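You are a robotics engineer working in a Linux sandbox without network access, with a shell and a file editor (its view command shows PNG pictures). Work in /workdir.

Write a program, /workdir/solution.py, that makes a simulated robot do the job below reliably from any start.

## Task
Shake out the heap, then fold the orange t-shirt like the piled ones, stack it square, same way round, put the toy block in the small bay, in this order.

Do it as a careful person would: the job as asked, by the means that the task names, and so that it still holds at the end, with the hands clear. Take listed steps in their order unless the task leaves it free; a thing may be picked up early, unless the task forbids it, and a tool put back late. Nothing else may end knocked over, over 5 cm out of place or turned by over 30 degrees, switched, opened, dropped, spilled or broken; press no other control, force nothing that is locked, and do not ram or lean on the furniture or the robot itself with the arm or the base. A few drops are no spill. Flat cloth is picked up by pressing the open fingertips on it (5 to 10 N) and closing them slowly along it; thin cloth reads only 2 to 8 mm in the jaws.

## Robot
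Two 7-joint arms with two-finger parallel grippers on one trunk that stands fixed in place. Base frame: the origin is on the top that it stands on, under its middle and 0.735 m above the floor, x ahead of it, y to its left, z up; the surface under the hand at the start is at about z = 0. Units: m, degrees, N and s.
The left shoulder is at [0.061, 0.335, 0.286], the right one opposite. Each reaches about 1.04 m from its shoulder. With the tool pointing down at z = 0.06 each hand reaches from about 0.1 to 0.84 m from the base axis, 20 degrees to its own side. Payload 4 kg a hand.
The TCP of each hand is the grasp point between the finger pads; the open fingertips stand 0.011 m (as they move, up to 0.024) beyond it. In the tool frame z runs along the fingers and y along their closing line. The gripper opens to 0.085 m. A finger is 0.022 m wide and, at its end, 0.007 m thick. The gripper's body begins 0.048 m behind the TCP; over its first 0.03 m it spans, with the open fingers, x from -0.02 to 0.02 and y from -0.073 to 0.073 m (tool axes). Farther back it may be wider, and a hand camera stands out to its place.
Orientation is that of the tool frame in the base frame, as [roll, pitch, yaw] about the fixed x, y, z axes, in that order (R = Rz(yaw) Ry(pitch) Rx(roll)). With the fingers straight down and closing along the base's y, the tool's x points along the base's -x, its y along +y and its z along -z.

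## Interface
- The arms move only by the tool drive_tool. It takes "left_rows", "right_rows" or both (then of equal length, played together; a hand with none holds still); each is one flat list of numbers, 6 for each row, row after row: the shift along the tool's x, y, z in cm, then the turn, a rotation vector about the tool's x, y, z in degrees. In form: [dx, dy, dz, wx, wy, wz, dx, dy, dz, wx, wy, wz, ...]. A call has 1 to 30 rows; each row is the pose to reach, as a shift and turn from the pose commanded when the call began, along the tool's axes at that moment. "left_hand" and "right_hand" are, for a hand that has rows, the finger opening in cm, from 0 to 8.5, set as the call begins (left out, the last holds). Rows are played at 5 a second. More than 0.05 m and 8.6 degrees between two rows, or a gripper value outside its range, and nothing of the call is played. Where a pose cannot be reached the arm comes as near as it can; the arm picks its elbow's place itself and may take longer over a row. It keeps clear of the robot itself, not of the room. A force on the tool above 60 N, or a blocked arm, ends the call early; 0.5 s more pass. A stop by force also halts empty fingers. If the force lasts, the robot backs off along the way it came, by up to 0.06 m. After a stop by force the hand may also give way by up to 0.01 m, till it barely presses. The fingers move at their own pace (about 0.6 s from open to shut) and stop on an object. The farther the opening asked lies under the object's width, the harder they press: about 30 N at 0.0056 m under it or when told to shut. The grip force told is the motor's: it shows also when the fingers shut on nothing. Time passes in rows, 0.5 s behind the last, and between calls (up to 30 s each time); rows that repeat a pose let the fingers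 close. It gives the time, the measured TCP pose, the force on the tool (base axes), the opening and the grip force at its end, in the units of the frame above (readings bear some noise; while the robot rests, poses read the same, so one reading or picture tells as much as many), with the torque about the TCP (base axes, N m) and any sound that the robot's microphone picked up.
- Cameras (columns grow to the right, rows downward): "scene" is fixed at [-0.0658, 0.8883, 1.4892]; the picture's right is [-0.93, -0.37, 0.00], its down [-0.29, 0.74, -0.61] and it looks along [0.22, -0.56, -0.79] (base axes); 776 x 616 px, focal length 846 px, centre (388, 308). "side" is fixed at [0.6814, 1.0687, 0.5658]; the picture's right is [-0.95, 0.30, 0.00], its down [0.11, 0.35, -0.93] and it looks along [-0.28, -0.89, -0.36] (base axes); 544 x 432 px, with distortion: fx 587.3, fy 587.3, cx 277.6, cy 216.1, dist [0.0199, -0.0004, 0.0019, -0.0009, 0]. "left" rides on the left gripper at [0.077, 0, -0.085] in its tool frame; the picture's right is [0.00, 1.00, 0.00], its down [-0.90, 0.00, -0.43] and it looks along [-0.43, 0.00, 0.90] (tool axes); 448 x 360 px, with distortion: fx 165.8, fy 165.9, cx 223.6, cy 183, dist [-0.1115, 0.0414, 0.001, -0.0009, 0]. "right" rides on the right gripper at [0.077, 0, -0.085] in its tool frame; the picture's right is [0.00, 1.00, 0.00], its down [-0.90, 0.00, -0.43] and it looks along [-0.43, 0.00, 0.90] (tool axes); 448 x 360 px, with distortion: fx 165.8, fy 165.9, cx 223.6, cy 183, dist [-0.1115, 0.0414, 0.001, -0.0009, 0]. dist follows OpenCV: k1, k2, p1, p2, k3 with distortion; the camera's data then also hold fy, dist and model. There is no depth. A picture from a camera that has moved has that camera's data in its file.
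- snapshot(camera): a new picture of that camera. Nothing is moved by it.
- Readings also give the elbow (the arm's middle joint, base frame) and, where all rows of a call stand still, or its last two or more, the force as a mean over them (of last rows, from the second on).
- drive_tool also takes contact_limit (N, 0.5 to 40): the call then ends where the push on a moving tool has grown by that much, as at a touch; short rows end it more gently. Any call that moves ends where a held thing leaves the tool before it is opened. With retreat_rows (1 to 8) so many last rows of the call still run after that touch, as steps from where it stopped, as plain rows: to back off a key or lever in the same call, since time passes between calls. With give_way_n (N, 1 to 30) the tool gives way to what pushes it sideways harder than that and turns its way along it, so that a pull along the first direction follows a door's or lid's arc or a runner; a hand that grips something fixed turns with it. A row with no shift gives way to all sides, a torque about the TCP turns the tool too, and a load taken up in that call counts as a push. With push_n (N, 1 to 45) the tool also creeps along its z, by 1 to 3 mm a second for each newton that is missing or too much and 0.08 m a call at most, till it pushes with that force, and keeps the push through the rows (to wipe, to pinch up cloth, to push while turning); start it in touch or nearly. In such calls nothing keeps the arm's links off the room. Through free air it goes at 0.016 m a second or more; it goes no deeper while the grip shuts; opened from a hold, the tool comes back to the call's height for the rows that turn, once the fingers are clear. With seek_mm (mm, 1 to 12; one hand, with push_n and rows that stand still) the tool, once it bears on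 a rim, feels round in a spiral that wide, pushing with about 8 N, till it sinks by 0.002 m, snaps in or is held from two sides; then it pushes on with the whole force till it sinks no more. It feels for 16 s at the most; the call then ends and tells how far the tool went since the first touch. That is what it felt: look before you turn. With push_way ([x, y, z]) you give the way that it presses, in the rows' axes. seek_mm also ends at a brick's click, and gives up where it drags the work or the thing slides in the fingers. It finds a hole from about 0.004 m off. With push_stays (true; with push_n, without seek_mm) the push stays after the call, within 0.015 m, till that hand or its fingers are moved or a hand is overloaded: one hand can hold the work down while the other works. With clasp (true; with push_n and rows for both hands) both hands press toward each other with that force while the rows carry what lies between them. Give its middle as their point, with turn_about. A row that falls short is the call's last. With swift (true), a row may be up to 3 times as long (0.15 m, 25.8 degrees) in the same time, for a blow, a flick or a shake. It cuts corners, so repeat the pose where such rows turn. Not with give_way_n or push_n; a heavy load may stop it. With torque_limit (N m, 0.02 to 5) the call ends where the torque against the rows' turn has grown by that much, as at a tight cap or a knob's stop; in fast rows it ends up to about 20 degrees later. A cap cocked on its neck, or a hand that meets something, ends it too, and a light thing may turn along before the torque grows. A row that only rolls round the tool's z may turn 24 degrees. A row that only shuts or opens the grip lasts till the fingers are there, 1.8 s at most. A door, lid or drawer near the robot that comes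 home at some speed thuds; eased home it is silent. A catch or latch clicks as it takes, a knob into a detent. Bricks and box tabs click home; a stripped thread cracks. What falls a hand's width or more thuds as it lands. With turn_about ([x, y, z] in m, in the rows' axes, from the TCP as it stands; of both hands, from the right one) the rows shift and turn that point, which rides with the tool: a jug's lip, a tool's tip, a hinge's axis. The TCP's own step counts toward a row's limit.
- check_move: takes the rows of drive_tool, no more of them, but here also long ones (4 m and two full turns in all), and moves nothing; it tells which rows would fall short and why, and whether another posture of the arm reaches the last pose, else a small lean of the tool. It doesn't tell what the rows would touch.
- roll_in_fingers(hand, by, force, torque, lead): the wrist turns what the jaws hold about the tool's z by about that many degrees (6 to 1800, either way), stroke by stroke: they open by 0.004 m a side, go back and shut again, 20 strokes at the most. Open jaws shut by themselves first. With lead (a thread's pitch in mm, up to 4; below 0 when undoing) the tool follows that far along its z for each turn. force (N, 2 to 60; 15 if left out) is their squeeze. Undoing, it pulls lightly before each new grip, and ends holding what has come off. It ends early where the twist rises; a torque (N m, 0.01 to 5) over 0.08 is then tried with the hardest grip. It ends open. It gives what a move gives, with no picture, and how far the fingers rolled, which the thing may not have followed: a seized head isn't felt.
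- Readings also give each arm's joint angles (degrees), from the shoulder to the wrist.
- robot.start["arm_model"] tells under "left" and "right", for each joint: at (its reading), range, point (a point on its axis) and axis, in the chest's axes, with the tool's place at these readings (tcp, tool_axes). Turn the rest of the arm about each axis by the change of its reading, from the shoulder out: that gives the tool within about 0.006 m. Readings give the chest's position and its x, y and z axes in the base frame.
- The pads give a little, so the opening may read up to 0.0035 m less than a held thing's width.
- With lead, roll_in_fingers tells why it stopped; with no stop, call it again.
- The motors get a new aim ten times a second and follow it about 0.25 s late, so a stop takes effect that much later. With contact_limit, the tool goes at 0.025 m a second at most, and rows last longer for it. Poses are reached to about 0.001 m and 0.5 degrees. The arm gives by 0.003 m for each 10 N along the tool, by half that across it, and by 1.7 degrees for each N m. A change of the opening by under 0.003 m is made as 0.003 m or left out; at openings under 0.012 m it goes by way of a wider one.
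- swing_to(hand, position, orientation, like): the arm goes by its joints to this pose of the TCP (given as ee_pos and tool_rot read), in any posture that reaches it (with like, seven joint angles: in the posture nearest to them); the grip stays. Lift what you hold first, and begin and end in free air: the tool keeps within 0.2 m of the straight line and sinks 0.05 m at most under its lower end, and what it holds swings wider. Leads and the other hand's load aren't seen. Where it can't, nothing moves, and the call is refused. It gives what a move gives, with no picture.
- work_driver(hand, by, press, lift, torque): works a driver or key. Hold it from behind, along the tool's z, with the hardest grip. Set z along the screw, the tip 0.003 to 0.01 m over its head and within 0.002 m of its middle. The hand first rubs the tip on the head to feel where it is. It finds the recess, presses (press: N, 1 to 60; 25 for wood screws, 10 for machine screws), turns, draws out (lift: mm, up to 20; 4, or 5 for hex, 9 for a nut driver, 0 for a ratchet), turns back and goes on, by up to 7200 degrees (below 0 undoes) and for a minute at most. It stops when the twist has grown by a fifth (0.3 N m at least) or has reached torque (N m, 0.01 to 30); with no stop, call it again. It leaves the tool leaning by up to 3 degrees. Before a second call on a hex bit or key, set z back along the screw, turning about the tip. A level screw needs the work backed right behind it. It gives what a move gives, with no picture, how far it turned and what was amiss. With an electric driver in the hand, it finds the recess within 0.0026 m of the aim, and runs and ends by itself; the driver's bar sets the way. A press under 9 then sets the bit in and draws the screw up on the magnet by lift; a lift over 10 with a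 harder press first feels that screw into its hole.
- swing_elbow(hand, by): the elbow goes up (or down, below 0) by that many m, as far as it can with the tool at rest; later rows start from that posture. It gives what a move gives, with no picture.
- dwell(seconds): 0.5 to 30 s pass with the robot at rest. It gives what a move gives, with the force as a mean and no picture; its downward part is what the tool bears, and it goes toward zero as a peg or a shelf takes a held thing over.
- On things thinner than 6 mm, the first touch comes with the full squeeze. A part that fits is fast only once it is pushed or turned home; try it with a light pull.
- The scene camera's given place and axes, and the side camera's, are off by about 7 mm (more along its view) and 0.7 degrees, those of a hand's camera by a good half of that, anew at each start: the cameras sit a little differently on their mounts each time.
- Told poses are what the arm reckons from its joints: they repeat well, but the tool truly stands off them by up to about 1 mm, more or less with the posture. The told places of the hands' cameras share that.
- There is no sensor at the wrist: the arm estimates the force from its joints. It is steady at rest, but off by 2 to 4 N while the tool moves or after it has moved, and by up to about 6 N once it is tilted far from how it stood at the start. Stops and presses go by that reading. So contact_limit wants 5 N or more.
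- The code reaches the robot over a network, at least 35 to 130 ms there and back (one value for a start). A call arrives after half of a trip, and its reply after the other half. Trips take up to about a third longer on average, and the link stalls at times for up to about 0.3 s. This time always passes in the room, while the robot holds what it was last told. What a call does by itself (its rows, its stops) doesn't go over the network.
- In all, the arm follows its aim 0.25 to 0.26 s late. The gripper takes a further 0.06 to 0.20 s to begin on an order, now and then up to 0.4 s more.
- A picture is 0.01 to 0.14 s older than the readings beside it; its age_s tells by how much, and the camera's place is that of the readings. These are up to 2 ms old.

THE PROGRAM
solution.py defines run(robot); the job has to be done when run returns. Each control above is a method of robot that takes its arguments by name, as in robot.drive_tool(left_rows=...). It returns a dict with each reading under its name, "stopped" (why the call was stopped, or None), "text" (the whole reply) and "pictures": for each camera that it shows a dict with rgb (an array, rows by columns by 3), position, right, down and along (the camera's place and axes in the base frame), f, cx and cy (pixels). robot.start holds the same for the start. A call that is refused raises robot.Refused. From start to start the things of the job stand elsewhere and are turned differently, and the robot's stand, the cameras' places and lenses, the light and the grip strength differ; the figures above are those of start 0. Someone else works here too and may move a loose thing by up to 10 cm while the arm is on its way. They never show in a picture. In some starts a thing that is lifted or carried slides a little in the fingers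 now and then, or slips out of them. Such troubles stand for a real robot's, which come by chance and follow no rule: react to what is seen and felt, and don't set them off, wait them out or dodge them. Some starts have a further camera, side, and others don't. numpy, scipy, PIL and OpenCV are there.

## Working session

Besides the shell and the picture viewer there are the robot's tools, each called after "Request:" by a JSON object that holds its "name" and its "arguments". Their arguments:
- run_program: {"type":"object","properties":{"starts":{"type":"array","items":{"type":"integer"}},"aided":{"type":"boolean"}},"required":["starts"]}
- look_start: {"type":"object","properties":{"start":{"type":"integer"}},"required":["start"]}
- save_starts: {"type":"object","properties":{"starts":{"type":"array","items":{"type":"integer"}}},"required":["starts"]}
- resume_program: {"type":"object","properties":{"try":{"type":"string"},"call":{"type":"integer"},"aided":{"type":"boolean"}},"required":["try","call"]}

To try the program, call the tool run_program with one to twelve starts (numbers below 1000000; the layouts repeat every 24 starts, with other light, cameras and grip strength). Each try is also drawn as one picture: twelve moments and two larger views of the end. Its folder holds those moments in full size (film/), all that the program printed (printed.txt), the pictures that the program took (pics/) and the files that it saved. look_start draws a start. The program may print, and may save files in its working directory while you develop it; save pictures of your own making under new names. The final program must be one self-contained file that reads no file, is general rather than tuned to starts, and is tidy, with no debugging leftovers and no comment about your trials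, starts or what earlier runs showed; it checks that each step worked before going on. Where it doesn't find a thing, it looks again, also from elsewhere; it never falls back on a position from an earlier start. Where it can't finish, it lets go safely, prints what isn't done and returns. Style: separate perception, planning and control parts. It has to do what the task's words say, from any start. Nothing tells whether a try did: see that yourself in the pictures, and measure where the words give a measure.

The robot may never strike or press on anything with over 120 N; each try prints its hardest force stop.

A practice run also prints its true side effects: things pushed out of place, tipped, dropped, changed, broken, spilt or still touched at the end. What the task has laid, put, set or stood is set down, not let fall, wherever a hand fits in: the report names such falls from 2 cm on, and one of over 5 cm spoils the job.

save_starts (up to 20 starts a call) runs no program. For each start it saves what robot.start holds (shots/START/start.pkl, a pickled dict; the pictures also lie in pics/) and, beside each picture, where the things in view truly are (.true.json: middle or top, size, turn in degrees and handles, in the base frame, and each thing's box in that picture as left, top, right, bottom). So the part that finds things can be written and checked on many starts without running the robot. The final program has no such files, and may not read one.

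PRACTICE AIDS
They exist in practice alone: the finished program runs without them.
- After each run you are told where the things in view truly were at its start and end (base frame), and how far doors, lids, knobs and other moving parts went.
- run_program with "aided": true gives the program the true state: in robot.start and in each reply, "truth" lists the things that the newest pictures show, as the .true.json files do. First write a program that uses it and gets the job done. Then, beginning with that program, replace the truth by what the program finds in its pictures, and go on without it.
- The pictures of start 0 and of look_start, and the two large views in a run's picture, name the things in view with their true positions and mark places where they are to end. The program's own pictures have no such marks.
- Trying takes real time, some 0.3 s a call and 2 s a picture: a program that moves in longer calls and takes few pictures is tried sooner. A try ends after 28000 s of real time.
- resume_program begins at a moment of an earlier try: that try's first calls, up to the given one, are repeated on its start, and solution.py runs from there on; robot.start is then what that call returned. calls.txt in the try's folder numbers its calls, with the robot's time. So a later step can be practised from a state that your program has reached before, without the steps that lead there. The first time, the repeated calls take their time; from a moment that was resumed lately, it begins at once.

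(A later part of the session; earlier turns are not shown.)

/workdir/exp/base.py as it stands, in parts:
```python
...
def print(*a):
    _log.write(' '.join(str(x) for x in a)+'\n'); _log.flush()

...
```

Request:
{"name": "run_program", "arguments": {"starts": [7491,7516,7542,7568,7594,7619,7645,7672,7698,7725,7750,7775], "aided": false}}

```text
start 7491: the program ran to its end; ended at 263 s after 128 calls; force stops 0; side effects: none; picture: runs/052_start7491/film.png
truly, at the start (base frame, m): orange t-shirt middle [0.709, 0.169, 0.032], its own corners (two of the hem, then the upper outer ends) [[0.632, 0.151, 0.001], [0.702, 0.171, 0.001], [0.774, 0.08, 0.001], [0.643, 0.235, 0.001]], the middle of its top edge [0.796, 0.16, 0.005], 20% lying open; toy block middle [0.388, 0.463, 0.02], turned -97.0 degrees; small bay top [0.234, -0.313, 0.005], turned -68.0 degrees; folded teal t-shirt middle [0.39, -0.246, 0.036], turned -67.0 degrees; folded blue t-shirt middle [0.403, -0.25, 0.015], turned -69.0 degrees; memory tray middle [0.363, -0.261, 0.009], turned -68.0 degrees; blue towel middle [0.727, -0.267, 0.01], its own corners [[0.596, -0.451, 0.001], [0.817, -0.49, 0.001], [0.802, -0.039, 0.001], [0.628, -0.077, 0.001]], 59% lying open
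truly, at the end (base frame, m): orange t-shirt middle [0.387, -0.244, 0.063], its own corners (two of the hem, then the upper outer ends) [[0.458, -0.165, 0.054], [0.491, -0.234, 0.05], [0.396, -0.156, 0.068], [0.414, -0.228, 0.061]], the middle of its top edge [0.485, -0.218, 0.051], 23% lying open; toy block middle [0.238, -0.314, 0.025], turned -158.0 degrees; small bay top [0.234, -0.313, 0.005], turned -68.0 degrees; folded teal t-shirt middle [0.39, -0.246, 0.036], turned -67.0 degrees; memory tray middle [0.363, -0.261, 0.009], turned -68.0 degrees; folded blue t-shirt middle [0.403, -0.25, 0.015], turned -69.0 degrees; brown shipping box back bottom flap middle [0.011, -0.291, -0.123], turned to 0.0 degrees (shut 90.0, open 0.0); brown shipping box front bottom flap middle [0.011, -0.121, -0.133], turned to 0.0 degrees (shut 90.0, open 0.0); brown shipping box left bottom flap middle [0.015, -0.086, -0.126], turned to 0.0 degrees (shut 90.0, open 0.0)
truly, parts that move: brown shipping box left bottom flap turns from 90 (shut) to 0 (open) degrees: 0 at the start, 0 to 0 on the way, 0 at the end; brown shipping box front bottom flap turns from 90 (shut) to 0 (open) degrees: 0 at the start, 0 to 0 on the way, 0 at the end; brown shipping box back bottom flap turns from 90 (shut) to 0 (open) degrees: 0 at the start, 0 to 0 on the way, 0 at the end
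The shirt is folded and stacked, and the block is in the small bay.

start 7516: the program ran to its end; ended at 331 s after 165 calls; force stops 0; side effects: none; picture: runs/052_start7516/film.png
truly, at the start (base frame, m): orange t-shirt middle [0.723, 0.197, 0.032], its own corners (two of the hem, then the upper outer ends) [[0.643, 0.199, 0.001], [0.716, 0.201, 0.001], [0.763, 0.094, 0.001], [0.675, 0.278, 0.001]], the middle of its top edge [0.804, 0.167, 0.005], 21% lying open; toy block middle [0.382, 0.432, 0.02], turned -116.0 degrees; small bay top [0.252, -0.299, 0.005], turned -76.0 degrees; folded teal t-shirt middle [0.417, -0.256, 0.036], turned -75.0 degrees; folded blue t-shirt middle [0.43, -0.254, 0.015], turned -78.0 degrees; memory tray middle [0.387, -0.266, 0.009], turned -76.0 degrees; blue towel middle [0.727, -0.267, 0.01], its own corners [[0.596, -0.451, 0.001], [0.817, -0.49, 0.001], [0.802, -0.039, 0.001], [0.628, -0.077, 0.001]], 59% lying open
truly, at the end (base frame, m): orange t-shirt middle [0.411, -0.255, 0.061], its own corners (two of the hem, then the upper outer ends) [[0.489, -0.182, 0.051], [0.526, -0.284, 0.058], [0.459, -0.2, 0.064], [0.457, -0.286, 0.068]], the middle of its top edge [0.505, -0.224, 0.048], 25% lying open; toy block middle [0.253, -0.3, 0.025], turned -166.0 degrees; small bay top [0.252, -0.299, 0.005], turned -76.0 degrees; folded teal t-shirt middle [0.417, -0.256, 0.036], turned -75.0 degrees; memory tray middle [0.387, -0.266, 0.009], turned -76.0 degrees; folded blue t-shirt middle [0.43, -0.254, 0.015], turned -78.0 degrees; brown shipping box back bottom flap middle [0.011, -0.291, -0.123], turned to 0.0 degrees (shut 90.0, open 0.0); brown shipping box front bottom flap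 middle [0.011, -0.121, -0.133], turned to 0.0 degrees (shut 90.0, open 0.0); brown shipping box left bottom flap middle [0.015, -0.086, -0.126], turned to 0.0 degrees (shut 90.0, open 0.0)
truly, parts that move: brown shipping box left bottom flap turns from 90 (shut) to 0 (open) degrees: 0 at the start, 0 to 0 on the way, 0 at the end; brown shipping box front bottom flap turns from 90 (shut) to 0 (open) degrees: 0 at the start, 0 to 0 on the way, 0 at the end; brown shipping box back bottom flap turns from 90 (shut) to 0 (open) degrees: 0 at the start, 0 to 0 on the way, 0 at the end
The shirt is folded and stacked, and the block is in the small bay.

start 7542: the program ran to its end; ended at 238 s after 120 calls; force stops 0; side effects: none; picture: runs/052_start7542/film.png
truly, at the start (base frame, m): orange t-shirt middle [0.631, -0.012, 0.032], its own corners (two of the hem, then the upper outer ends) [[0.552, -0.016, 0.001], [0.624, -0.008, 0.001], [0.681, -0.11, 0.001], [0.576, 0.065, 0.001]], the middle of its top edge [0.715, -0.034, 0.005], 20% lying open; toy block middle [0.385, 0.291, 0.02], turned -67.0 degrees; small bay top [0.257, -0.448, 0.005], turned -92.0 degrees; folded teal t-shirt middle [0.427, -0.45, 0.036], turned -91.0 degrees; folded blue t-shirt middle [0.437, -0.459, 0.015], turned -93.0 degrees; memory tray middle [0.396, -0.452, 0.009], turned -92.0 degrees
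truly, at the end (base frame, m): orange t-shirt middle [0.418, -0.446, 0.061], its own corners (two of the hem, then the upper outer ends) [[0.515, -0.418, 0.052], [0.518, -0.478, 0.059], [0.441, -0.389, 0.066], [0.439, -0.494, 0.07]], the middle of its top edge [0.528, -0.447, 0.049], 25% lying open; toy block middle [0.257, -0.448, 0.025], turned -2.0 degrees; small bay top [0.257, -0.448, 0.005], turned -92.0 degrees; folded teal t-shirt middle [0.427, -0.45, 0.036], turned -91.0 degrees; memory tray middle [0.396, -0.452, 0.009], turned -92.0 degrees; folded blue t-shirt middle [0.437, -0.459, 0.015], turned -93.0 degrees; brown shipping box back bottom flap middle [0.011, -0.441, -0.123], turned to 0.0 degrees (shut 90.0, open 0.0)
truly, parts that move: brown shipping box left bottom flap turns from 90 (shut) to 0 (open) degrees: 0 at the start, 0 to 0 on the way, 0 at the end; brown shipping box front bottom flap turns from 90 (shut) to 0 (open) degrees: 0 at the start, 0 to 0 on the way, 0 at the end; brown shipping box back bottom flap turns from 90 (shut) to 0 (open) degrees: 0 at the start, 0 to 0 on the way, 0 at the end
The shirt is folded and stacked, and the block is in the small bay.

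start 7568: the program ran to its end; ended at 299 s after 146 calls; force stops 0; side effects: none; picture: runs/052_start7568/film.png
truly, at the start (base frame, m): orange t-shirt middle [0.581, 0.02, 0.032], its own corners (two of the hem, then the upper outer ends) [[0.507, -0.01, 0.001], [0.573, 0.021, 0.001], [0.659, -0.058, 0.001], [0.504, 0.075, 0.001]], the middle of its top edge [0.668, 0.025, 0.005], 21% lying open; toy block middle [0.314, 0.282, 0.02], turned -72.0 degrees; small bay top [0.189, -0.429, 0.005], turned -81.0 degrees; folded teal t-shirt middle [0.357, -0.4, 0.036], turned -80.0 degrees; folded blue t-shirt middle [0.371, -0.4, 0.015], turned -83.0 degrees; memory tray middle [0.327, -0.408, 0.009], turned -81.0 degrees; blue towel middle [0.677, -0.417, 0.01], its own corners [[0.546, -0.601, 0.001], [0.767, -0.64, 0.001], [0.752, -0.189, 0.001], [0.578, -0.227, 0.001]], 59% lying open; packet of price tags middle [0.821, -0.153, 0.025], turned -93.0 degrees; packet of drawing pins middle [0.825, -0.266, 0.021], turned -87.0 degrees
truly, at the end (base frame, m): orange t-shirt middle [0.351, -0.397, 0.06], its own corners (two of the hem, then the upper outer ends) [[0.44, -0.336, 0.054], [0.455, -0.413, 0.053], [0.361, -0.375, 0.069], [0.381, -0.446, 0.071]], the middle of its top edge [0.46, -0.377, 0.048], 26% lying open; toy block middle [0.19, -0.43, 0.025], turned 99.0 degrees; small bay top [0.189, -0.429, 0.005], turned -81.0 degrees; folded teal t-shirt middle [0.357, -0.4, 0.036], turned -80.0 degrees; memory tray middle [0.327, -0.408, 0.009], turned -81.0 degrees; folded blue t-shirt middle [0.371, -0.4, 0.015], turned -83.0 degrees
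The shirt is folded and stacked, and the block is in the small bay.

start 7594: the program ran to its end; ended at 280 s after 140 calls; force stops 0; side effects: none; picture: runs/052_start7594/film.png
truly, at the start (base frame, m): orange t-shirt middle [0.681, 0.275, 0.032], its own corners (two of the hem, then the upper outer ends) [[0.603, 0.288, 0.001], [0.675, 0.28, 0.001], [0.708, 0.169, 0.001], [0.644, 0.362, 0.001]], the middle of its top edge [0.758, 0.235, 0.005], 21% lying open; toy block middle [0.363, 0.556, 0.02], turned -99.0 degrees; small bay top [0.21, -0.212, 0.005], turned -89.0 degrees; folded teal t-shirt middle [0.38, -0.205, 0.036], turned -87.0 degrees; folded blue t-shirt middle [0.391, -0.211, 0.015], turned -90.0 degrees; memory tray middle [0.349, -0.209, 0.009], turned -89.0 degrees
truly, at the end (base frame, m): orange t-shirt middle [0.376, -0.205, 0.061], its own corners (two of the hem, then the upper outer ends) [[0.476, -0.157, 0.049], [0.457, -0.258, 0.054], [0.431, -0.163, 0.059], [0.414, -0.26, 0.079]], the middle of its top edge [0.482, -0.179, 0.048], 25% lying open; toy block middle [0.214, -0.213, 0.025], turned 91.0 degrees; small bay top [0.21, -0.212, 0.005], turned -89.0 degrees; folded teal t-shirt middle [0.38, -0.205, 0.036], turned -87.0 degrees; memory tray middle [0.349, -0.209, 0.009], turned -89.0 degrees; folded blue t-shirt middle [0.391, -0.211, 0.015], turned -90.0 degrees; brown shipping box back bottom flap middle [0.011, -0.191, -0.123], turned to 0.0 degrees (shut 90.0, open 0.0); brown shipping box front bottom flap middle [0.011, -0.021, -0.133], turned to 0.0 degrees (shut 90.0, open 0.0); brown shipping box left bottom flap middle [0.015, 0.014, -0.126], turned to 0.0 degrees (shut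 90.0, open 0.0)
truly, parts that move: brown shipping box left bottom flap turns from 90 (shut) to 0 (open) degrees: 0 at the start, 0 to 0 on the way, 0 at the end; brown shipping box front bottom flap turns from 90 (shut) to 0 (open) degrees: 0 at the start, 0 to 0 on the way, 0 at the end; brown shipping box back bottom flap turns from 90 (shut) to 0 (open) degrees: 0 at the start, 0 to 0 on the way, 0 at the end
The shirt is folded and stacked, and the block is in the small bay.

start 7619: the program ran to its end; ended at 258 s after 126 calls; force stops 0; side effects: none; picture: runs/052_start7619/film.png
truly, at the start (base frame, m): orange t-shirt middle [0.686, 0.171, 0.032], its own corners (two of the hem, then the upper outer ends) [[0.607, 0.175, 0.001], [0.68, 0.175, 0.001], [0.724, 0.067, 0.001], [0.64, 0.254, 0.001]], the middle of its top edge [0.767, 0.139, 0.005], 21% lying open; toy block middle [0.382, 0.447, 0.02], turned -84.0 degrees; small bay top [0.211, -0.342, 0.005], turned -95.0 degrees; folded teal t-shirt middle [0.381, -0.353, 0.036], turned -94.0 degrees; folded blue t-shirt middle [0.391, -0.365, 0.015], turned -96.0 degrees; memory tray middle [0.35, -0.354, 0.009], turned -95.0 degrees
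truly, at the end (base frame, m): orange t-shirt middle [0.365, -0.349, 0.059], its own corners (two of the hem, then the upper outer ends) [[0.464, -0.326, 0.055], [0.46, -0.396, 0.059], [0.409, -0.321, 0.057], [0.392, -0.38, 0.065]], the middle of its top edge [0.473, -0.362, 0.053], 28% lying open; toy block middle [0.21, -0.346, 0.025], turned 174.0 degrees; small bay top [0.211, -0.342, 0.005], turned -95.0 degrees; folded teal t-shirt middle [0.381, -0.353, 0.036], turned -94.0 degrees; memory tray middle [0.35, -0.354, 0.009], turned -95.0 degrees; folded blue t-shirt middle [0.391, -0.365, 0.015], turned -96.0 degrees
The shirt is folded and stacked, and the block is in the small bay.

start 7645: the program ran to its end; ended at 271 s after 133 calls; force stops 0; side effects: none; picture: runs/052_start7645/film.png
truly, at the start (base frame, m): orange t-shirt middle [0.646, -0.011, 0.032], its own corners (two of the hem, then the upper outer ends) [[0.568, 0.003, 0.001], [0.64, -0.006, 0.001], [0.672, -0.118, 0.001], [0.61, 0.077, 0.001]], the middle of its top edge [0.723, -0.051, 0.005], 20% lying open; toy block middle [0.389, 0.256, 0.02], turned -108.0 degrees; small bay top [0.238, -0.431, 0.005], turned -108.0 degrees; folded teal t-shirt middle [0.401, -0.48, 0.036], turned -107.0 degrees; folded blue t-shirt middle [0.407, -0.49, 0.015], turned -109.0 degrees; memory tray middle [0.37, -0.473, 0.009], turned -108.0 degrees; blue towel middle [0.727, -0.467, 0.01], its own corners [[0.596, -0.651, 0.001], [0.817, -0.69, 0.001], [0.802, -0.239, 0.001], [0.628, -0.277, 0.001]], 59% lying open
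truly, at the end (base frame, m): orange t-shirt middle [0.4, -0.477, 0.061], its own corners (two of the hem, then the upper outer ends) [[0.496, -0.467, 0.055], [0.479, -0.554, 0.056], [0.459, -0.454, 0.067], [0.413, -0.537, 0.068]], the middle of its top edge [0.501, -0.512, 0.048], 27% lying open; toy block middle [0.242, -0.432, 0.025], turned 72.0 degrees; small bay top [0.238, -0.431, 0.005], turned -108.0 degrees; folded teal t-shirt middle [0.401, -0.48, 0.036], turned -107.0 degrees; memory tray middle [0.37, -0.473, 0.009], turned -108.0 degrees; folded blue t-shirt middle [0.407, -0.49, 0.015], turned -109.0 degrees; brown shipping box back bottom flap middle [0.011, -0.491, -0.123], turned to 0.0 degrees (shut 90.0, open 0.0)
truly, parts that move: brown shipping box left bottom flap turns from 90 (shut) to 0 (open) degrees: 0 at the start, 0 to 0 on the way, 0 at the end; brown shipping box front bottom flap turns from 90 (shut) to 0 (open) degrees: 0 at the start, 0 to 0 on the way, 0 at the end; brown shipping box back bottom flap turns from 90 (shut) to 0 (open) degrees: 0 at the start, 0 to 0 on the way, 0 at the end
The shirt is folded and stacked, and the block is in the small bay.

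start 7672: the program ran to its end; ended at 296 s after 143 calls; force stops 0; side effects: none; picture: runs/052_start7672/film.png
truly, at the start (base frame, m): orange t-shirt middle [0.645, 0.215, 0.032], its own corners (two of the hem, then the upper outer ends) [[0.565, 0.215, 0.001], [0.638, 0.219, 0.001], [0.688, 0.114, 0.001], [0.594, 0.295, 0.001]], the middle of its top edge [0.727, 0.188, 0.005], 20% lying open; toy block middle [0.373, 0.562, 0.02], turned -97.0 degrees; small bay top [0.223, -0.242, 0.005], turned -73.0 degrees; folded teal t-shirt middle [0.384, -0.187, 0.036], turned -71.0 degrees; folded blue t-shirt middle [0.397, -0.188, 0.015], turned -74.0 degrees; memory tray middle [0.355, -0.2, 0.009], turned -73.0 degrees
truly, at the end (base frame, m): orange t-shirt middle [0.377, -0.186, 0.059], its own corners (two of the hem, then the upper outer ends) [[0.424, -0.086, 0.055], [0.498, -0.199, 0.052], [0.392, -0.108, 0.058], [0.426, -0.229, 0.068]], the middle of its top edge [0.485, -0.168, 0.048], 27% lying open; toy block middle [0.23, -0.245, 0.025], turned -162.0 degrees; small bay top [0.223, -0.242, 0.005], turned -73.0 degrees; folded teal t-shirt middle [0.384, -0.187, 0.036], turned -71.0 degrees; memory tray middle [0.355, -0.2, 0.009], turned -73.0 degrees; folded blue t-shirt middle [0.397, -0.188, 0.015], turned -74.0 degrees; brown shipping box front bottom flap middle [0.011, -0.021, -0.133], turned to 0.0 degrees (shut 90.0, open 0.0)
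truly, parts that move: brown shipping box front bottom flap turns from 90 (shut) to 0 (open) degrees: 0 at the start, 0 to 0 on the way, 0 at the end
The shirt is folded and stacked, and the block is in the small bay.

start 7698: the program ran to its end; ended at 297 s after 137 calls; force stops 0; side effects: none; picture: runs/052_start7698/film.png
truly, at the start (base frame, m): orange t-shirt middle [0.71, 0.113, 0.032], its own corners (two of the hem, then the upper outer ends) [[0.632, 0.125, 0.001], [0.704, 0.117, 0.001], [0.737, 0.005, 0.001], [0.673, 0.199, 0.001]], the middle of its top edge [0.787, 0.072, 0.005], 20% lying open; toy block middle [0.35, 0.317, 0.02], turned -79.0 degrees; small bay top [0.279, -0.304, 0.005], turned -102.0 degrees; folded teal t-shirt middle [0.446, -0.336, 0.036], turned -101.0 degrees; folded blue t-shirt middle [0.454, -0.35, 0.015], turned -104.0 degrees; memory tray middle [0.415, -0.333, 0.009], turned -102.0 degrees
truly, at the end (base frame, m): orange t-shirt middle [0.445, -0.335, 0.059], its own corners (two of the hem, then the upper outer ends) [[0.542, -0.317, 0.059], [0.523, -0.409, 0.059], [0.516, -0.323, 0.057], [0.472, -0.393, 0.069]], the middle of its top edge [0.548, -0.346, 0.051], 26% lying open; toy block middle [0.281, -0.309, 0.025], turned 168.0 degrees; small bay top [0.279, -0.304, 0.005], turned -102.0 degrees; folded teal t-shirt middle [0.446, -0.336, 0.036], turned -101.0 degrees; memory tray middle [0.415, -0.333, 0.009], turned -102.0 degrees; folded blue t-shirt middle [0.454, -0.35, 0.015], turned -104.0 degrees
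The shirt is folded and stacked, and the block is in the small bay.

start 7725: the program ran to its end; ended at 260 s after 128 calls; force stops 0; side effects: none; picture: runs/052_start7725/film.png
truly, at the start (base frame, m): orange t-shirt middle [0.637, 0.138, 0.032], its own corners (two of the hem, then the upper outer ends) [[0.559, 0.124, 0.001], [0.63, 0.14, 0.001], [0.698, 0.046, 0.001], [0.573, 0.207, 0.001]], the middle of its top edge [0.723, 0.125, 0.005], 21% lying open; toy block middle [0.359, 0.4, 0.02], turned -104.0 degrees; small bay top [0.217, -0.449, 0.005], turned -69.0 degrees; folded teal t-shirt middle [0.375, -0.385, 0.036], turned -68.0 degrees; folded blue t-shirt middle [0.388, -0.388, 0.015], turned -71.0 degrees; memory tray middle [0.347, -0.399, 0.009], turned -69.0 degrees; blue towel middle [0.727, -0.317, 0.01], its own corners [[0.596, -0.501, 0.001], [0.817, -0.54, 0.001], [0.802, -0.089, 0.001], [0.628, -0.127, 0.001]], 59% lying open
truly, at the end (base frame, m): orange t-shirt middle [0.36, -0.392, 0.063], its own corners (two of the hem, then the upper outer ends) [[0.43, -0.32, 0.056], [0.494, -0.398, 0.052], [0.335, -0.329, 0.063], [0.394, -0.42, 0.062]], the middle of its top edge [0.469, -0.372, 0.052], 25% lying open; toy block middle [0.222, -0.45, 0.025], turned 21.0 degrees; small bay top [0.217, -0.449, 0.005], turned -69.0 degrees; folded teal t-shirt middle [0.375, -0.385, 0.036], turned -68.0 degrees; memory tray middle [0.347, -0.399, 0.009], turned -69.0 degrees; folded blue t-shirt middle [0.388, -0.388, 0.015], turned -71.0 degrees
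The shirt is folded and stacked, and the block is in the small bay.

start 7750: the program ran to its end; ended at 272 s after 130 calls; force stops 0; side effects: none; picture: runs/052_start7750/film.png
truly, at the start (base frame, m): orange t-shirt middle [0.68, -0.056, 0.032], its own corners (two of the hem, then the upper outer ends) [[0.601, -0.06, 0.001], [0.673, -0.052, 0.001], [0.729, -0.154, 0.001], [0.625, 0.021, 0.001]], the middle of its top edge [0.764, -0.078, 0.005], 20% lying open; toy block middle [0.38, 0.27, 0.02], turned -108.0 degrees; small bay top [0.245, -0.483, 0.005], turned -80.0 degrees; folded teal t-shirt middle [0.412, -0.45, 0.036], turned -79.0 degrees; folded blue t-shirt middle [0.426, -0.449, 0.015], turned -81.0 degrees
truly, at the end (base frame, m): orange t-shirt middle [0.411, -0.448, 0.061], its own corners (two of the hem, then the upper outer ends) [[0.484, -0.383, 0.052], [0.515, -0.46, 0.052], [0.441, -0.386, 0.06], [0.459, -0.493, 0.067]], the middle of its top edge [0.52, -0.429, 0.048], 26% lying open; toy block middle [0.248, -0.485, 0.025], turned 10.0 degrees; small bay top [0.245, -0.483, 0.005], turned -80.0 degrees; folded teal t-shirt middle [0.412, -0.45, 0.036], turned -79.0 degrees; memory tray middle [0.382, -0.459, 0.009], turned -80.0 degrees; folded blue t-shirt middle [0.426, -0.449, 0.015], turned -81.0 degrees
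The shirt is folded and stacked, and the block is in the small bay.

start 7775: the program ran to its end; ended at 332 s after 176 calls; force stops 0; side effects: none; picture: runs/052_start7775/film.png
truly, at the start (base frame, m): orange t-shirt middle [0.597, 0.271, 0.032], its own corners (two of the hem, then the upper outer ends) [[0.518, 0.274, 0.001], [0.59, 0.275, 0.001], [0.637, 0.168, 0.001], [0.549, 0.353, 0.001]], the middle of its top edge [0.678, 0.241, 0.005], 21% lying open; toy block middle [0.302, 0.579, 0.02], turned -81.0 degrees; small bay top [0.173, -0.102, 0.005], turned -98.0 degrees; folded teal t-shirt middle [0.342, -0.122, 0.036], turned -97.0 degrees; folded blue t-shirt middle [0.351, -0.137, 0.015], turned -99.0 degrees; memory tray middle [0.311, -0.121, 0.009], turned -98.0 degrees; blue towel middle [0.677, -0.117, 0.01], its own corners [[0.546, -0.301, 0.001], [0.767, -0.34, 0.001], [0.752, 0.111, 0.001], [0.578, 0.073, 0.001]], 59% lying open
truly, at the end (base frame, m): orange t-shirt middle [0.337, -0.124, 0.06], its own corners (two of the hem, then the upper outer ends) [[0.442, -0.086, 0.054], [0.437, -0.19, 0.061], [0.377, -0.068, 0.056], [0.349, -0.184, 0.071]], the middle of its top edge [0.437, -0.137, 0.049], 25% lying open; toy block middle [0.174, -0.106, 0.025], turned 173.0 degrees; small bay top [0.173, -0.102, 0.005], turned -98.0 degrees; folded teal t-shirt middle [0.342, -0.122, 0.036], turned -97.0 degrees; memory tray middle [0.311, -0.121, 0.009], turned -98.0 degrees; folded blue t-shirt middle [0.351, -0.137, 0.015], turned -99.0 degrees; brown shipping box back bottom flap middle [-0.039, -0.141, -0.123], turned to 0.0 degrees (shut 90.0, open 0.0); brown shipping box right bottom flap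 middle [-0.035, -0.176, -0.13], turned to -0.0 degrees (shut 90.0, open 0.0)
truly, parts that move: brown shipping box left bottom flap turns from 90 (shut) to 0 (open) degrees: 0 at the start, 0 to 0 on the way, 0 at the end; brown shipping box front bottom flap turns from 90 (shut) to 0 (open) degrees: 0 at the start, 0 to 0 on the way, 0 at the end; brown shipping box back bottom flap turns from 90 (shut) to 0 (open) degrees: 0 at the start, 0 to 0 on the way, 0 at the end; brown shipping box right bottom flap turns from 90 (shut) to 0 (open) degrees: -0 at the start, -0 to -0 on the way, -0 at the end
The shirt is folded and stacked, and the block is in the small bay.
```

```bash
cd /workdir && python -m tools.judge 52; cat tools/judge.py; for d in runs/052_*; do echo == $d; grep -v '^$' $d/printed.txt | head -20; done
```

```text
start      pileL pileW | fitL fitW minL minW | past pile F L B R | stick F L B R | offA offL turn | calls time
 7491/ 3  207  172 |  208  159  219  170 |    1   -3   -9  -16 |    8    7    3    4 |    4    5    1 | 128 262.5 
 7516/ 4  206  171 |  207  182  220  189 |    3    6   -9   -7 |    8    4    3    5 |    5    5    3 | 165 331.1 
 7542/ 6  208  171 |  210  171  222  178 |   -1    4   -6  -14 |   10    6    4    1 |    2    9    2 | 120 238.3 
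 7568/ 8  209  172 |  214  174  220  181 |    2    5  -10  -12 |    6    4    1    4 |    5    9    0 | 146 299.0 
 7594/10  209  172 |  212  166  222  181 |    1    1   -8   -9 |    9    8    2    7 |    4    4    0 | 140 280.3 
 7619/11  211  172 |  209  192  217  198 |   -8    8   -3    1 |    7    3    1    3 |   -3    4   -1 | 126 257.5 
 7645/13  210  171 |  204  180  215  185 |    2    2  -16   -6 |    5    3    6    3 |    9    3   -1 | 133 270.9 
 7672/16  208  173 |  214  187  224  193 |    5    8  -10   -4 |   10    1    2    3 |    7    5   -1 | 143 295.8 
 7698/18  209  171 |  215  184  223  194 |    2    6   -8   -1 |    7    5    1    5 |    4    3    0 | 137 297.0 
 7725/21  208  172 |  210  169  229  173 |   -2   -6   -3   -4 |   12    7    3    2 |    1   -3   -0 | 128 260.1 
 7750/22  208  172 |  216  177  228  186 |    7    5   -7   -8 |    9    4    5    5 |    6    5    3 | 130 271.8 
 7775/23  210  172 |  207  175  223  182 |    5   -3  -11   -4 |   14    4    3    3 |    8   -0   -0 | 176 332.0 
mean  211  176  222  184    1    2   -8   -7    9    5    3    4    4    4
sd      4    9    4    8    4    4    3    5    2    2    2    1    3    3
"""python -m tools.judge RUN [cols]: judges a clean run from its pics/: the pile before, the shirt on it, the bay"""
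from tools.s import *
S=mod()
def load(f):
    p={k:(np.array(v,float) if isinstance(v,list) else v) for k,v in json.load(open(f[:-4]+'.json')).items()}
    p['rgb']=cv2.imread(f)[...,::-1].copy(); return p
def flat(v,F,size,res,z):
    g=S.Grid(S.Box(F.origin,F.heading,*size),res); u,w=v.project(np.dstack([g.points,np.full(g.points.shape[:2],z)]))
    im=cv2.remap(v.camera['rgb'].astype(np.float32),u,w,cv2.INTER_CUBIC)*np.median(v.image/(v.camera['rgb']+4.),axis=(0,1))
    return np.ascontiguousarray(np.clip(im*235,0,255).astype(np.uint8)[::-1,::-1,::-1])
ims=[];lab=[];R=[]; res=0.0009
print('start      pileL pileW | fitL fitW minL minW | past pile F L B R | stick F L B R | offA offL turn | calls time')
for d in dirs(int(sys.argv[1])):
    n=d.split('start')[-1]; p0=load(d+'/pics/000_right.png')
    axes=np.array([p0[k] for k in ('right','down','along')]); own=np.array([[0,1,0],[-.9011,0,-.4335],[-.4335,0,.9011]])
    tool=axes.T@own; tcp=p0['position']-tool@np.array([.077,0,-.085]); cal=S.mount_offset(S.View(p0,0.0853),tcp,tool)
    V=[S.View(load(f),0.02,cal) for f in sorted(glob.glob(d+'/pics/*_right.png'))[1:]]
    P=None; top=None
    for v in V:
        if v.camera['along'][2]>-0.8: continue
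        try: q=S.find_pile(v)
        except Exception: q=None
        if q is not None and np.linalg.norm(v.position[:2]-q.origin)<0.08: P=q; top=None
        elif P is not None and np.linalg.norm(v.position[:2]-P.origin)<0.06: top=v
    calls=open(d+'/calls.txt').read().split('\n')[-2].split(); said=open(d+'/printed.txt').read().strip()
    if top is None: print(n,int(n)%24,'-',said); continue
    g=S.Grid(S.Box(P.origin,P.heading,.36,.36),0.001); m=S.find_cloth([top],g,0.062); o=g.outline(m); B=S.fitted_box(o,P.heading); loc=B.local(o); pl=P.local(o); mb=S.bounding_box(o).facing(P.heading)
    out=[loc[:,0].max()-B.length/2,loc[:,1].max()-B.width/2,-loc[:,0].min()-B.length/2,-loc[:,1].min()-B.width/2]
    past=[pl[:,0].max()-.229/2,pl[:,1].max()-.189/2,-pl[:,0].min()-.229/2,-pl[:,1].min()-.189/2]
    f=lambda a:' '.join('%4.0f'%(1000*x) for x in a)
    print('%5s/%2d'%(n,int(n)%24),f([P.length,P.width]),'|',f([B.length,B.width,mb.length,mb.width]),'|',f(past),'|',f(out),'|',f(P.local(mb.origin)),'%4.0f'%S.wrap(B.heading-P.heading),'|',calls[0],calls[1],'' if said.startswith('The shirt is') else said)
    R.append(np.r_[B.length,B.width,mb.length,mb.width,past,out,P.local(mb.origin)])
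    im=flat(top,P,(0.29,0.26),res,0.06); H,W=im.shape[:2]; q=P.local(S.Box(P.origin,P.heading,.217,.178).corners())
    cv2.polylines(im,[np.c_[W/2-q[:,1]/res,H/2-q[:,0]/res].astype(np.int32)],True,(0,255,255),1,cv2.LINE_AA); ims.append(im); lab.append(n)
R=np.array(R); print('mean',f(R.mean(0))); print('sd  ',f(R.std(0)))
cv2.imwrite('out/a.png',mont(ims,int(sys.argv[2]) if len(sys.argv)>2 else 4,1.0,lab))
== runs/052_start7491
The shirt is folded and stacked, and the block is in the small bay.
== runs/052_start7516
The shirt is folded and stacked, and the block is in the small bay.
== runs/052_start7542
The shirt is folded and stacked, and the block is in the small bay.
== runs/052_start7568
The shirt is folded and stacked, and the block is in the small bay.
== runs/052_start7594
The shirt is folded and stacked, and the block is in the small bay.
== runs/052_start7619
The shirt is folded and stacked, and the block is in the small bay.
== runs/052_start7645
The shirt is folded and stacked, and the block is in the small bay.
== runs/052_start7672
The shirt is folded and stacked, and the block is in the small bay.
== runs/052_start7698
The shirt is folded and stacked, and the block is in the small bay.
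== runs/052_start7725
The shirt is folded and stacked, and the block is in the small bay.
== runs/052_start7750
The shirt is folded and stacked, and the block is in the small bay.
== runs/052_start7775
The shirt is folded and stacked, and the block is in the small bay.
```

View /workdir/out/a.png

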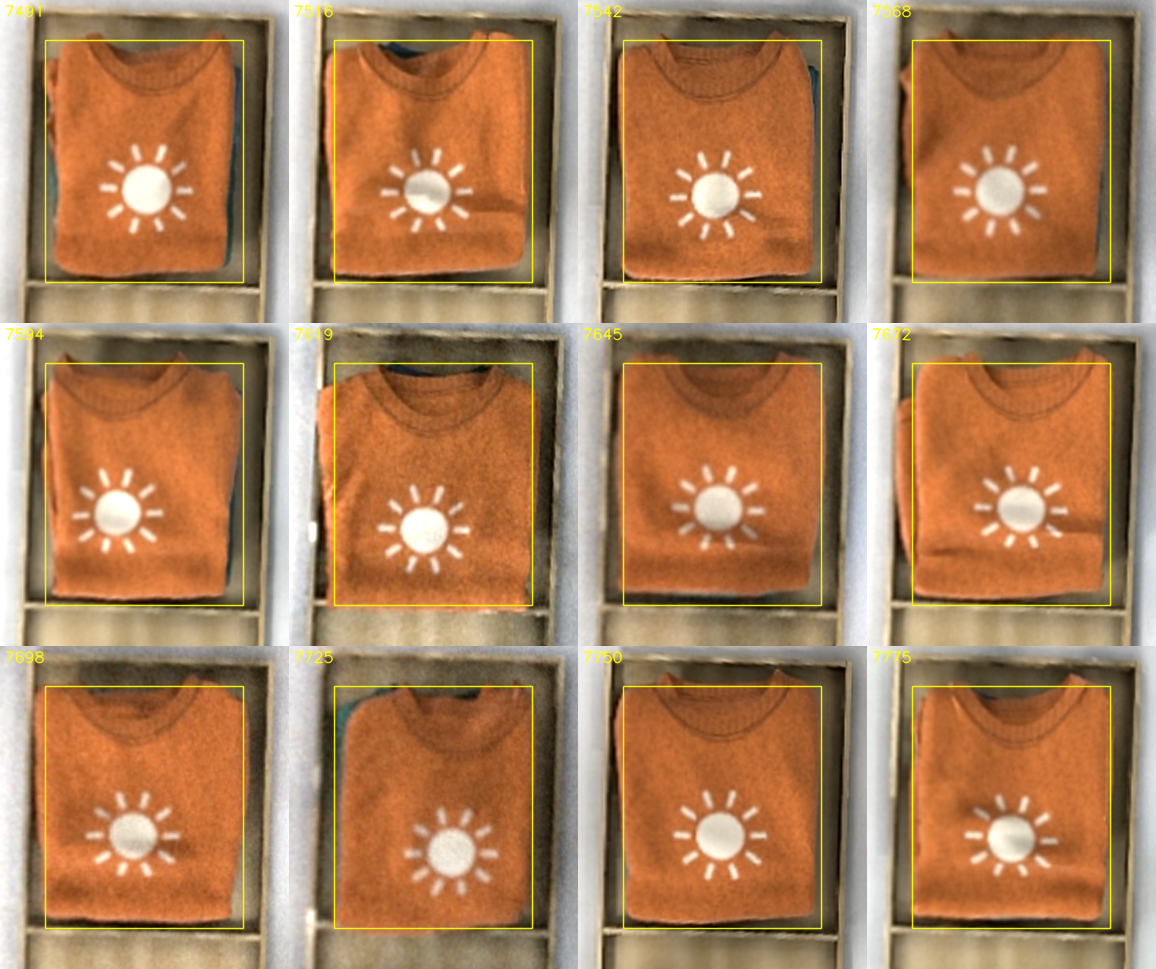

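```bash
cd /workdir && ls runs/052_start7725 runs/052_start7725/pics && cat tools/s.py && sed -n 1,40p tools/collar.py && sed -n 1,30p tools/lateral.py && ls src && wc -l src/*
```

```text
runs/052_start7725:
calls.txt
film
film.png
pics
printed.txt
solution.py

runs/052_start7725/pics:
000_left.json
000_left.png
000_right.json
000_right.png
000_scene.json
000_scene.png
000_side.json
000_side.png
013_left.json
013_left.png
014_right.json
014_right.png
017_right.json
017_right.png
020_left.json
020_left.png
021_right.json
021_right.png
041_left.json
041_left.png
042_right.json
042_right.png
052_left.json
052_left.png
053_right.json
053_right.png
069_left.json
069_left.png
070_right.json
070_right.png
085_left.json
085_left.png
086_right.json
086_right.png
098_left.json
098_left.png
099_right.json
099_right.png
103_right.json
103_right.png
121_right.json
121_right.png
125_right.json
125_right.png
133_right.json
133_right.png
137_right.json
137_right.png
157_right.json
157_right.png
from tools.v import *
import json,time
def mod(parts=('a_head','b_see')):
    g={}; exec(compile(''.join(open(f'/workdir/src/{p}.py').read() for p in parts),'src','exec'),g)
    import types; return types.SimpleNamespace(**g)
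def truth(i):
    T={}
    for f in glob.glob(f'/workdir/shots/{i}/pics/*.true.json'):
        for t in json.load(open(f))['things']: T[t['name']]=t
    return T
def start(i): return pk(f'/workdir/shots/{i}/start.pkl')
"""python -m tools.collar RUN..: what predicts where the collar ends up"""
from tools.s import *
from tools.stages import fused
import re,ast
S=mod(); R=[]
def V(d,tag,cal,hands=S.HANDS): return [S.View(pk(f'{d}/{tag}_{h}.pkl'),0.02,cal[h]) for h in hands]
def sun(v,box,z):
    g=S.Grid(box,0.002); p=S.Plan(v,g,z); m=g.morph((p.red<0.2)&(p.light>0.6),cv2.MORPH_OPEN,0.006); b=g.blobs(m,0.0005,0.003)
    return g.points[b[0]].mean(0) if b else np.full(2,np.nan)
def front_collar(v,P,z):
    g=S.Grid(S.Box(P.at(0.05),P.heading,0.13,0.24),0.001); light=np.log(S.Plan(v,g,z).light); dark=np.clip(cv2.GaussianBlur(light,(0,0),5)-cv2.GaussianBlur(light,(0,0),1),-.05,.05)
    x=np.linspace(-.04,.04,33); a,l,c,s=np.meshgrid(np.arange(0.025,0.09,0.001),np.arange(-.05,.05,.002),(8,11,14),(-.2,-.1,0,.1,.2),indexing='ij')
    pts=np.stack([a[...,None]+c[...,None]*x*x+s[...,None]*x,l[...,None]+x+0*a[...,None]],-1)@P.axes+P.origin; sc=dark[g.index(pts)].mean(-1); k=np.unravel_index(sc.argmax(),sc.shape)
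    return l[k]-s[k]/(2*c[k])*0.5,a[k]
for run in sys.argv[1:]:
  for d in dirs(int(run)):
    txt=open(d+'/log.txt').read(); n=d.split('start')[-1]
    m=re.findall(r'= is_spread True \[(.*?)\] (\S+)',txt)
    if not m or 'SETBACK fold' in txt or not os.path.exists(d+'/s5_right.pkl'): continue
    F=S.Frame(np.array(m[-1][0].split(),float),float(m[-1][1])); c=re.search(r'cal \[(.*?)\] \[(.*?)\]',txt)
    cal=dict(zip(S.HANDS,[np.array(x.split(),float)/1000 for x in c.groups()] if c else [np.zeros(3)]*2))
    T=lambda p:sorted({os.path.basename(f).split('_')[0] for f in glob.glob(f'{d}/{p}*_right.pkl')})
    a=S.Shape(S.cloth_outline(V(d,T('s1')[-1],cal),F.at(-.2),0.004),F); b=S.Shape(S.cloth_outline(V(d,T('s3')[-1],cal),F.at(-.2),0.006),F)
    P=re.findall(r'pile true \[(.*?)\] (\S+)',txt)
    if not P: continue
    P=S.Frame(np.array(P[-1][0].split(),float),float(P[-1][1])); v=V(d,'s5',cal,['right']); o=S.Shape(S.cloth_outline(v,P.origin,0.065),P)
    mid=lambda s,x:(s.side(1,x)+s.side(-1,x))/2; wid=lambda s,x:s.side(1,x)-s.side(-1,x)
    col,ca=front_collar(v[0],P,0.07); sn=P.local(sun(v[0],S.Box(P.origin,P.heading,.14,.13),0.07))
    row=1000*np.array([col-mid(o,.06),sn[1]-mid(o,-.02),0,(a.cuff(1)[1]+a.cuff(-1)[1])/2,mid(a,-.22),mid(b,-.33),mid(b,-.22),mid(b,-.05),wid(b,-.33),wid(b,-.22),wid(b,-.05),wid(o,.06),wid(o,-.07),mid(o,.06)-mid(o,-.07)])
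    R.append(row); print(n,' '.join('%4.0f'%x for x in row))
print('     col  sun neck cuff body  s33  s22  s05  w33  w22  w05 wtop wfold skew')
R=np.array(R); R=R[np.isfinite(R).all(1)]; np.save('/tmp/R.npy',R); print('mean',' '.join('%4.0f'%x for x in R.mean(0))); print('sd  ',' '.join('%4.0f'%x for x in R.std(0)))
def fit(y,xs):
    A=np.c_[R[:,xs],np.ones(len(R))]; k=np.linalg.lstsq(A,R[:,y],rcond=None)[0]; print(y,xs,k.round(2),'res %.1f'%(R[:,y]-A@k).std())
for xs in ([5],[5,2],[5,3],[5,6],[5,4],[5,2,3,4,6]): fit(0,xs)
for xs in ([6],[6,2],[6,3],[6,4]): fit(1,xs)
fit(11,[8]); fit(11,[8,9]); fit(11,[8,9,10]); fit(12,[9]); fit(13,[5,6,7])
from tools.s import *
import re,ast
S=mod(); R=[]
for run in sys.argv[1:]:
  for d in dirs(int(run)):
    n=d.split('start')[-1]; t=None; out={}
    for l in open(d+'/log.txt'):
        m=re.match(r'  truth (\[.*?\]) (\[\[.*?\]\]) (\[.*?\]) (\S+) (\S+) (.*)',l)
        if m: t=[np.array(ast.literal_eval(x)) for x in m.groups()]
        m=re.match(r'= (is_halved|is_stacked) (\w+) \[(.*?)\] (\S+) (\S+) x (\S+) all \[(.*?)\]',l)
        if m and t is not None:
            B=S.Frame(np.array(m[3].split(),float),float(m[4])); c=B.local(t[1]); nk=B.local(t[2])
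            out[m[1]+(m[2] if m[1]=='is_halved' else '')]=1000*np.r_[float(m[6]),c[:,1],nk[1]]
    if len(out)==3:
        row=np.concatenate([out[k] for k in ('is_halvedFalse','is_halvedTrue','is_stacked')]); R.append(row); print(n,' | '.join(' '.join('%4.0f'%x for x in row[k:k+6]) for k in (0,6,12)))
row=np.mean(R,0); print('mean',' | '.join(' '.join('%4.0f'%x for x in row[k:k+6]) for k in (0,6,12)))
row=np.std(R,0); print('sd  ',' | '.join(' '.join('%4.0f'%x for x in row[k:k+6]) for k in (0,6,12)))
a_head.py
b_see.py
c_plan.py
d_ctl.py
e_job.py
   70 src/a_head.py
  406 src/b_see.py
  550 src/c_plan.py
  195 src/d_ctl.py
  276 src/e_job.py
 1497 total
```

View /workdir/runs/052_start7725/film.png

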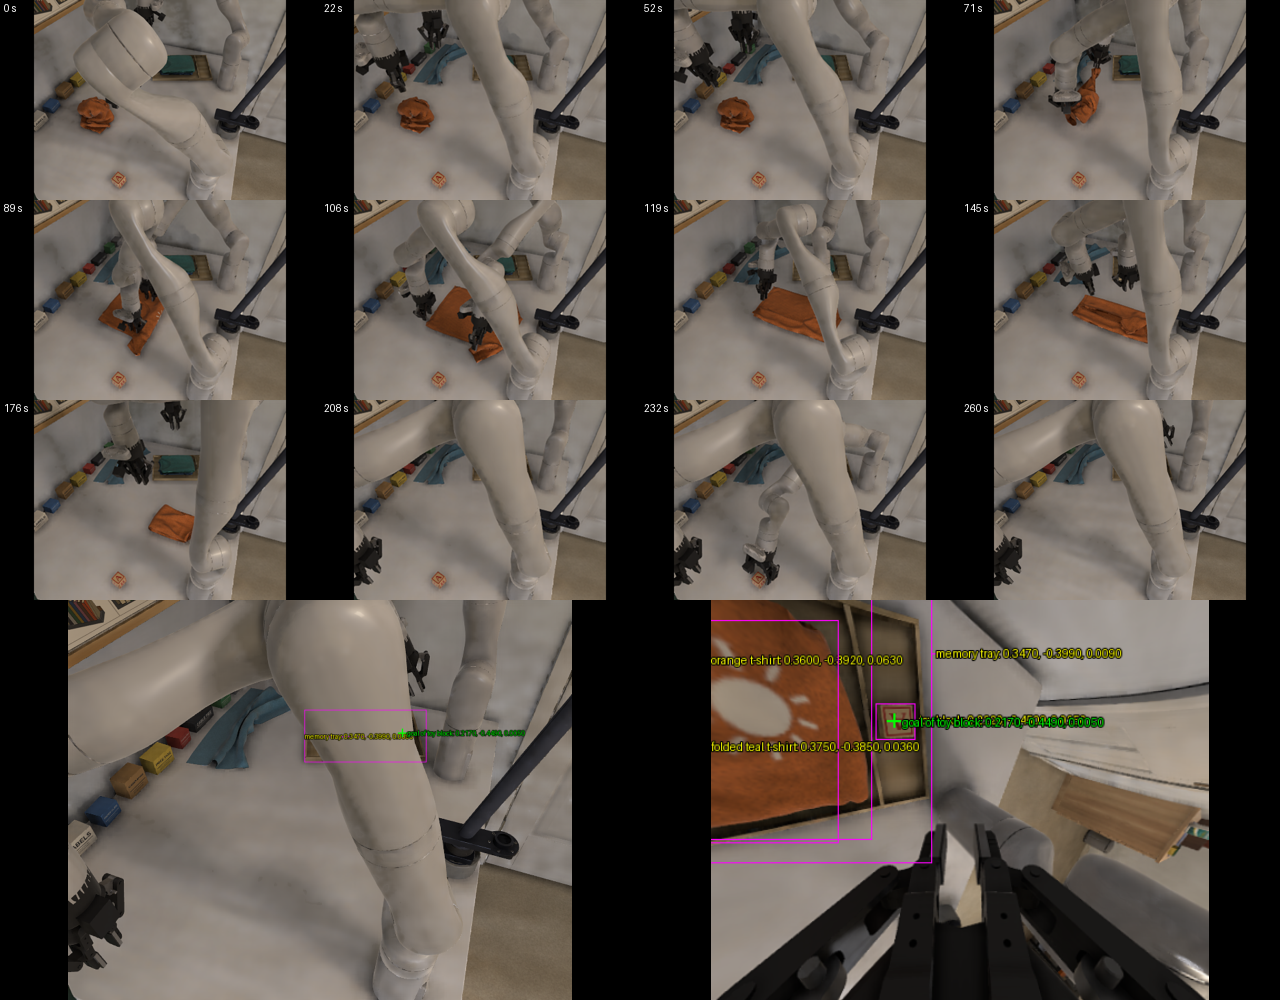

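```bash
cd /workdir && cat > /tmp/t52.py <<'E'
import numpy as np
D={ # pile xy, turn, shirt middle, top edge middle, block, bay
7491:((.39,-.246),-67,(.387,-.244),(.485,-.218),(.238,-.314),(.234,-.313)),
7516:((.417,-.256),-75,(.411,-.255),(.505,-.224),(.253,-.3),(.252,-.299)),
7542:((.427,-.45),-91,(.418,-.446),(.528,-.447),(.257,-.448),(.257,-.448)),
7568:((.357,-.4),-80,(.351,-.397),(.46,-.377),(.19,-.43),(.189,-.429)),
7594:((.38,-.205),-87,(.376,-.205),(.482,-.179),(.214,-.213),(.21,-.212)),
7619:((.381,-.353),-94,(.365,-.349),(.473,-.362),(.21,-.346),(.211,-.342)),
7645:((.401,-.48),-107,(.4,-.477),(.501,-.512),(.242,-.432),(.238,-.431)),
7672:((.384,-.187),-71,(.377,-.186),(.485,-.168),(.23,-.245),(.223,-.242)),
7698:((.446,-.336),-101,(.445,-.335),(.548,-.346),(.281,-.309),(.279,-.304)),
7725:((.375,-.385),-68,(.36,-.392),(.469,-.372),(.222,-.45),(.217,-.449)),
7750:((.412,-.45),-79,(.411,-.448),(.52,-.429),(.248,-.485),(.245,-.483)),
7775:((.342,-.122),-97,(.337,-.124),(.437,-.137),(.174,-.106),(.173,-.102))}
print('start  shirt-pile(along,across)  collar across vs shirt  block-bay  [mm]')
for k,(p,t,m,c,b,y) in D.items():
    h=np.radians(t+90); A=np.array([[np.cos(h),np.sin(h)],[-np.sin(h),np.cos(h)]]); p,m,c,b,y=map(np.array,(p,m,c,b,y))
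    print(k,(1000*A@(m-p)).round(),round(1000*(A@(c-m))[1]),round(1000*np.linalg.norm(b-y)))
E
python /tmp/t52.py; python -m tools.judge 51 | tail -15; grep -n -i -E "trial|start [0-9]|run 0|debug|TODO|imwrite|open\(|pickle|truth" solution.py; awk 'length>120' solution.py | wc -l; cmp solution.py runs/052_start7775/solution.py && echo unchanged
```

```text
start  shirt-pile(along,across)  collar across vs shirt  block-bay  [mm]
7491 [-2.  3.] -14 4
7516 [-6.  3.] 6 1
7542 [-9.  4.] 1 0
7568 [-5.  4.] 1 1
7594 [-4.  0.] 20 4
7619 [-16.   3.] -5 4
7645 [-2.  3.] -4 4
7672 [-6.  3.] -18 8
7698 [-1.  1.] 9 5
7725 [-17.  -1.] -22 5
7750 [-1.  2.] -2 4
7775 [-5. -3.] -1 4
start      pileL pileW | fitL fitW minL minW | past pile F L B R | stick F L B R | offA offL turn | calls time
 7207/ 7  209  172 |  210  173  217  179 |   -4   -6   -8   -4 |    7    3    0    2 |    2   -2   -0 | 139 273.0 
 7224/ 0  207  172 |  215  186  229  197 |    3    9   -7    5 |   10    5    3    7 |    5    1   -2 | 136 283.5 
 7249/ 1  207  171 |  206  182  219  195 |   -5    8   -9    4 |   10    7    2    9 |    2    0   -2 | 126 247.7 
 7274/ 2  210  172 |  210  176  222  182 |    1    2   -6  -10 |   10    4    1    3 |    3    5    3 | 135 274.5 
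 7301/ 5  211  172 |  215  181  226  188 |   10    2  -12   -3 |    8    3    3    4 |   10    2    0 | 136 264.0 
 7329/ 9  208  171 |  208  173  220  183 |   -1    3   -7   -9 |   10    5    1    6 |    2    5    2 | 141 298.3 
 7356/12  210  172 |  212  177  220  184 |   -1   -0   -5   -4 |    7    4    1    3 |    1    2   -3 | 135 277.1 
 7382/14  211  173 |  209  184  219  195 |   -7   -4   -4   12 |   10    3    1    7 |   -1   -7   -3 | 145 288.7 
 7407/15  208  171 |  207  180  225  188 |    5    7   -9   -8 |   11    4    7    3 |    7    7    0 | 137 293.5 
 7433/17  209  171 |  207  175  218  179 |   -5    4   -5  -14 |    9    4    1    3 |   -1    8    2 | 138 282.8 
 7459/19  210  172 |  214  172  223  179 |    6  -10  -11    0 |    7    2    3    5 |    7   -6    0 | 144 302.9 
 7484/20  207  171 |  212  177  230  185 |   -2    7   -6    0 |    9   11    3    4 |    0   -1   -2 | 135 276.1 
mean  210  178  222  186   -0    1   -7   -2    9    5    2    5    3    1
sd      3    4    4    6    5    6    2    7    1    2    2    2    3    5
0
unchanged
```

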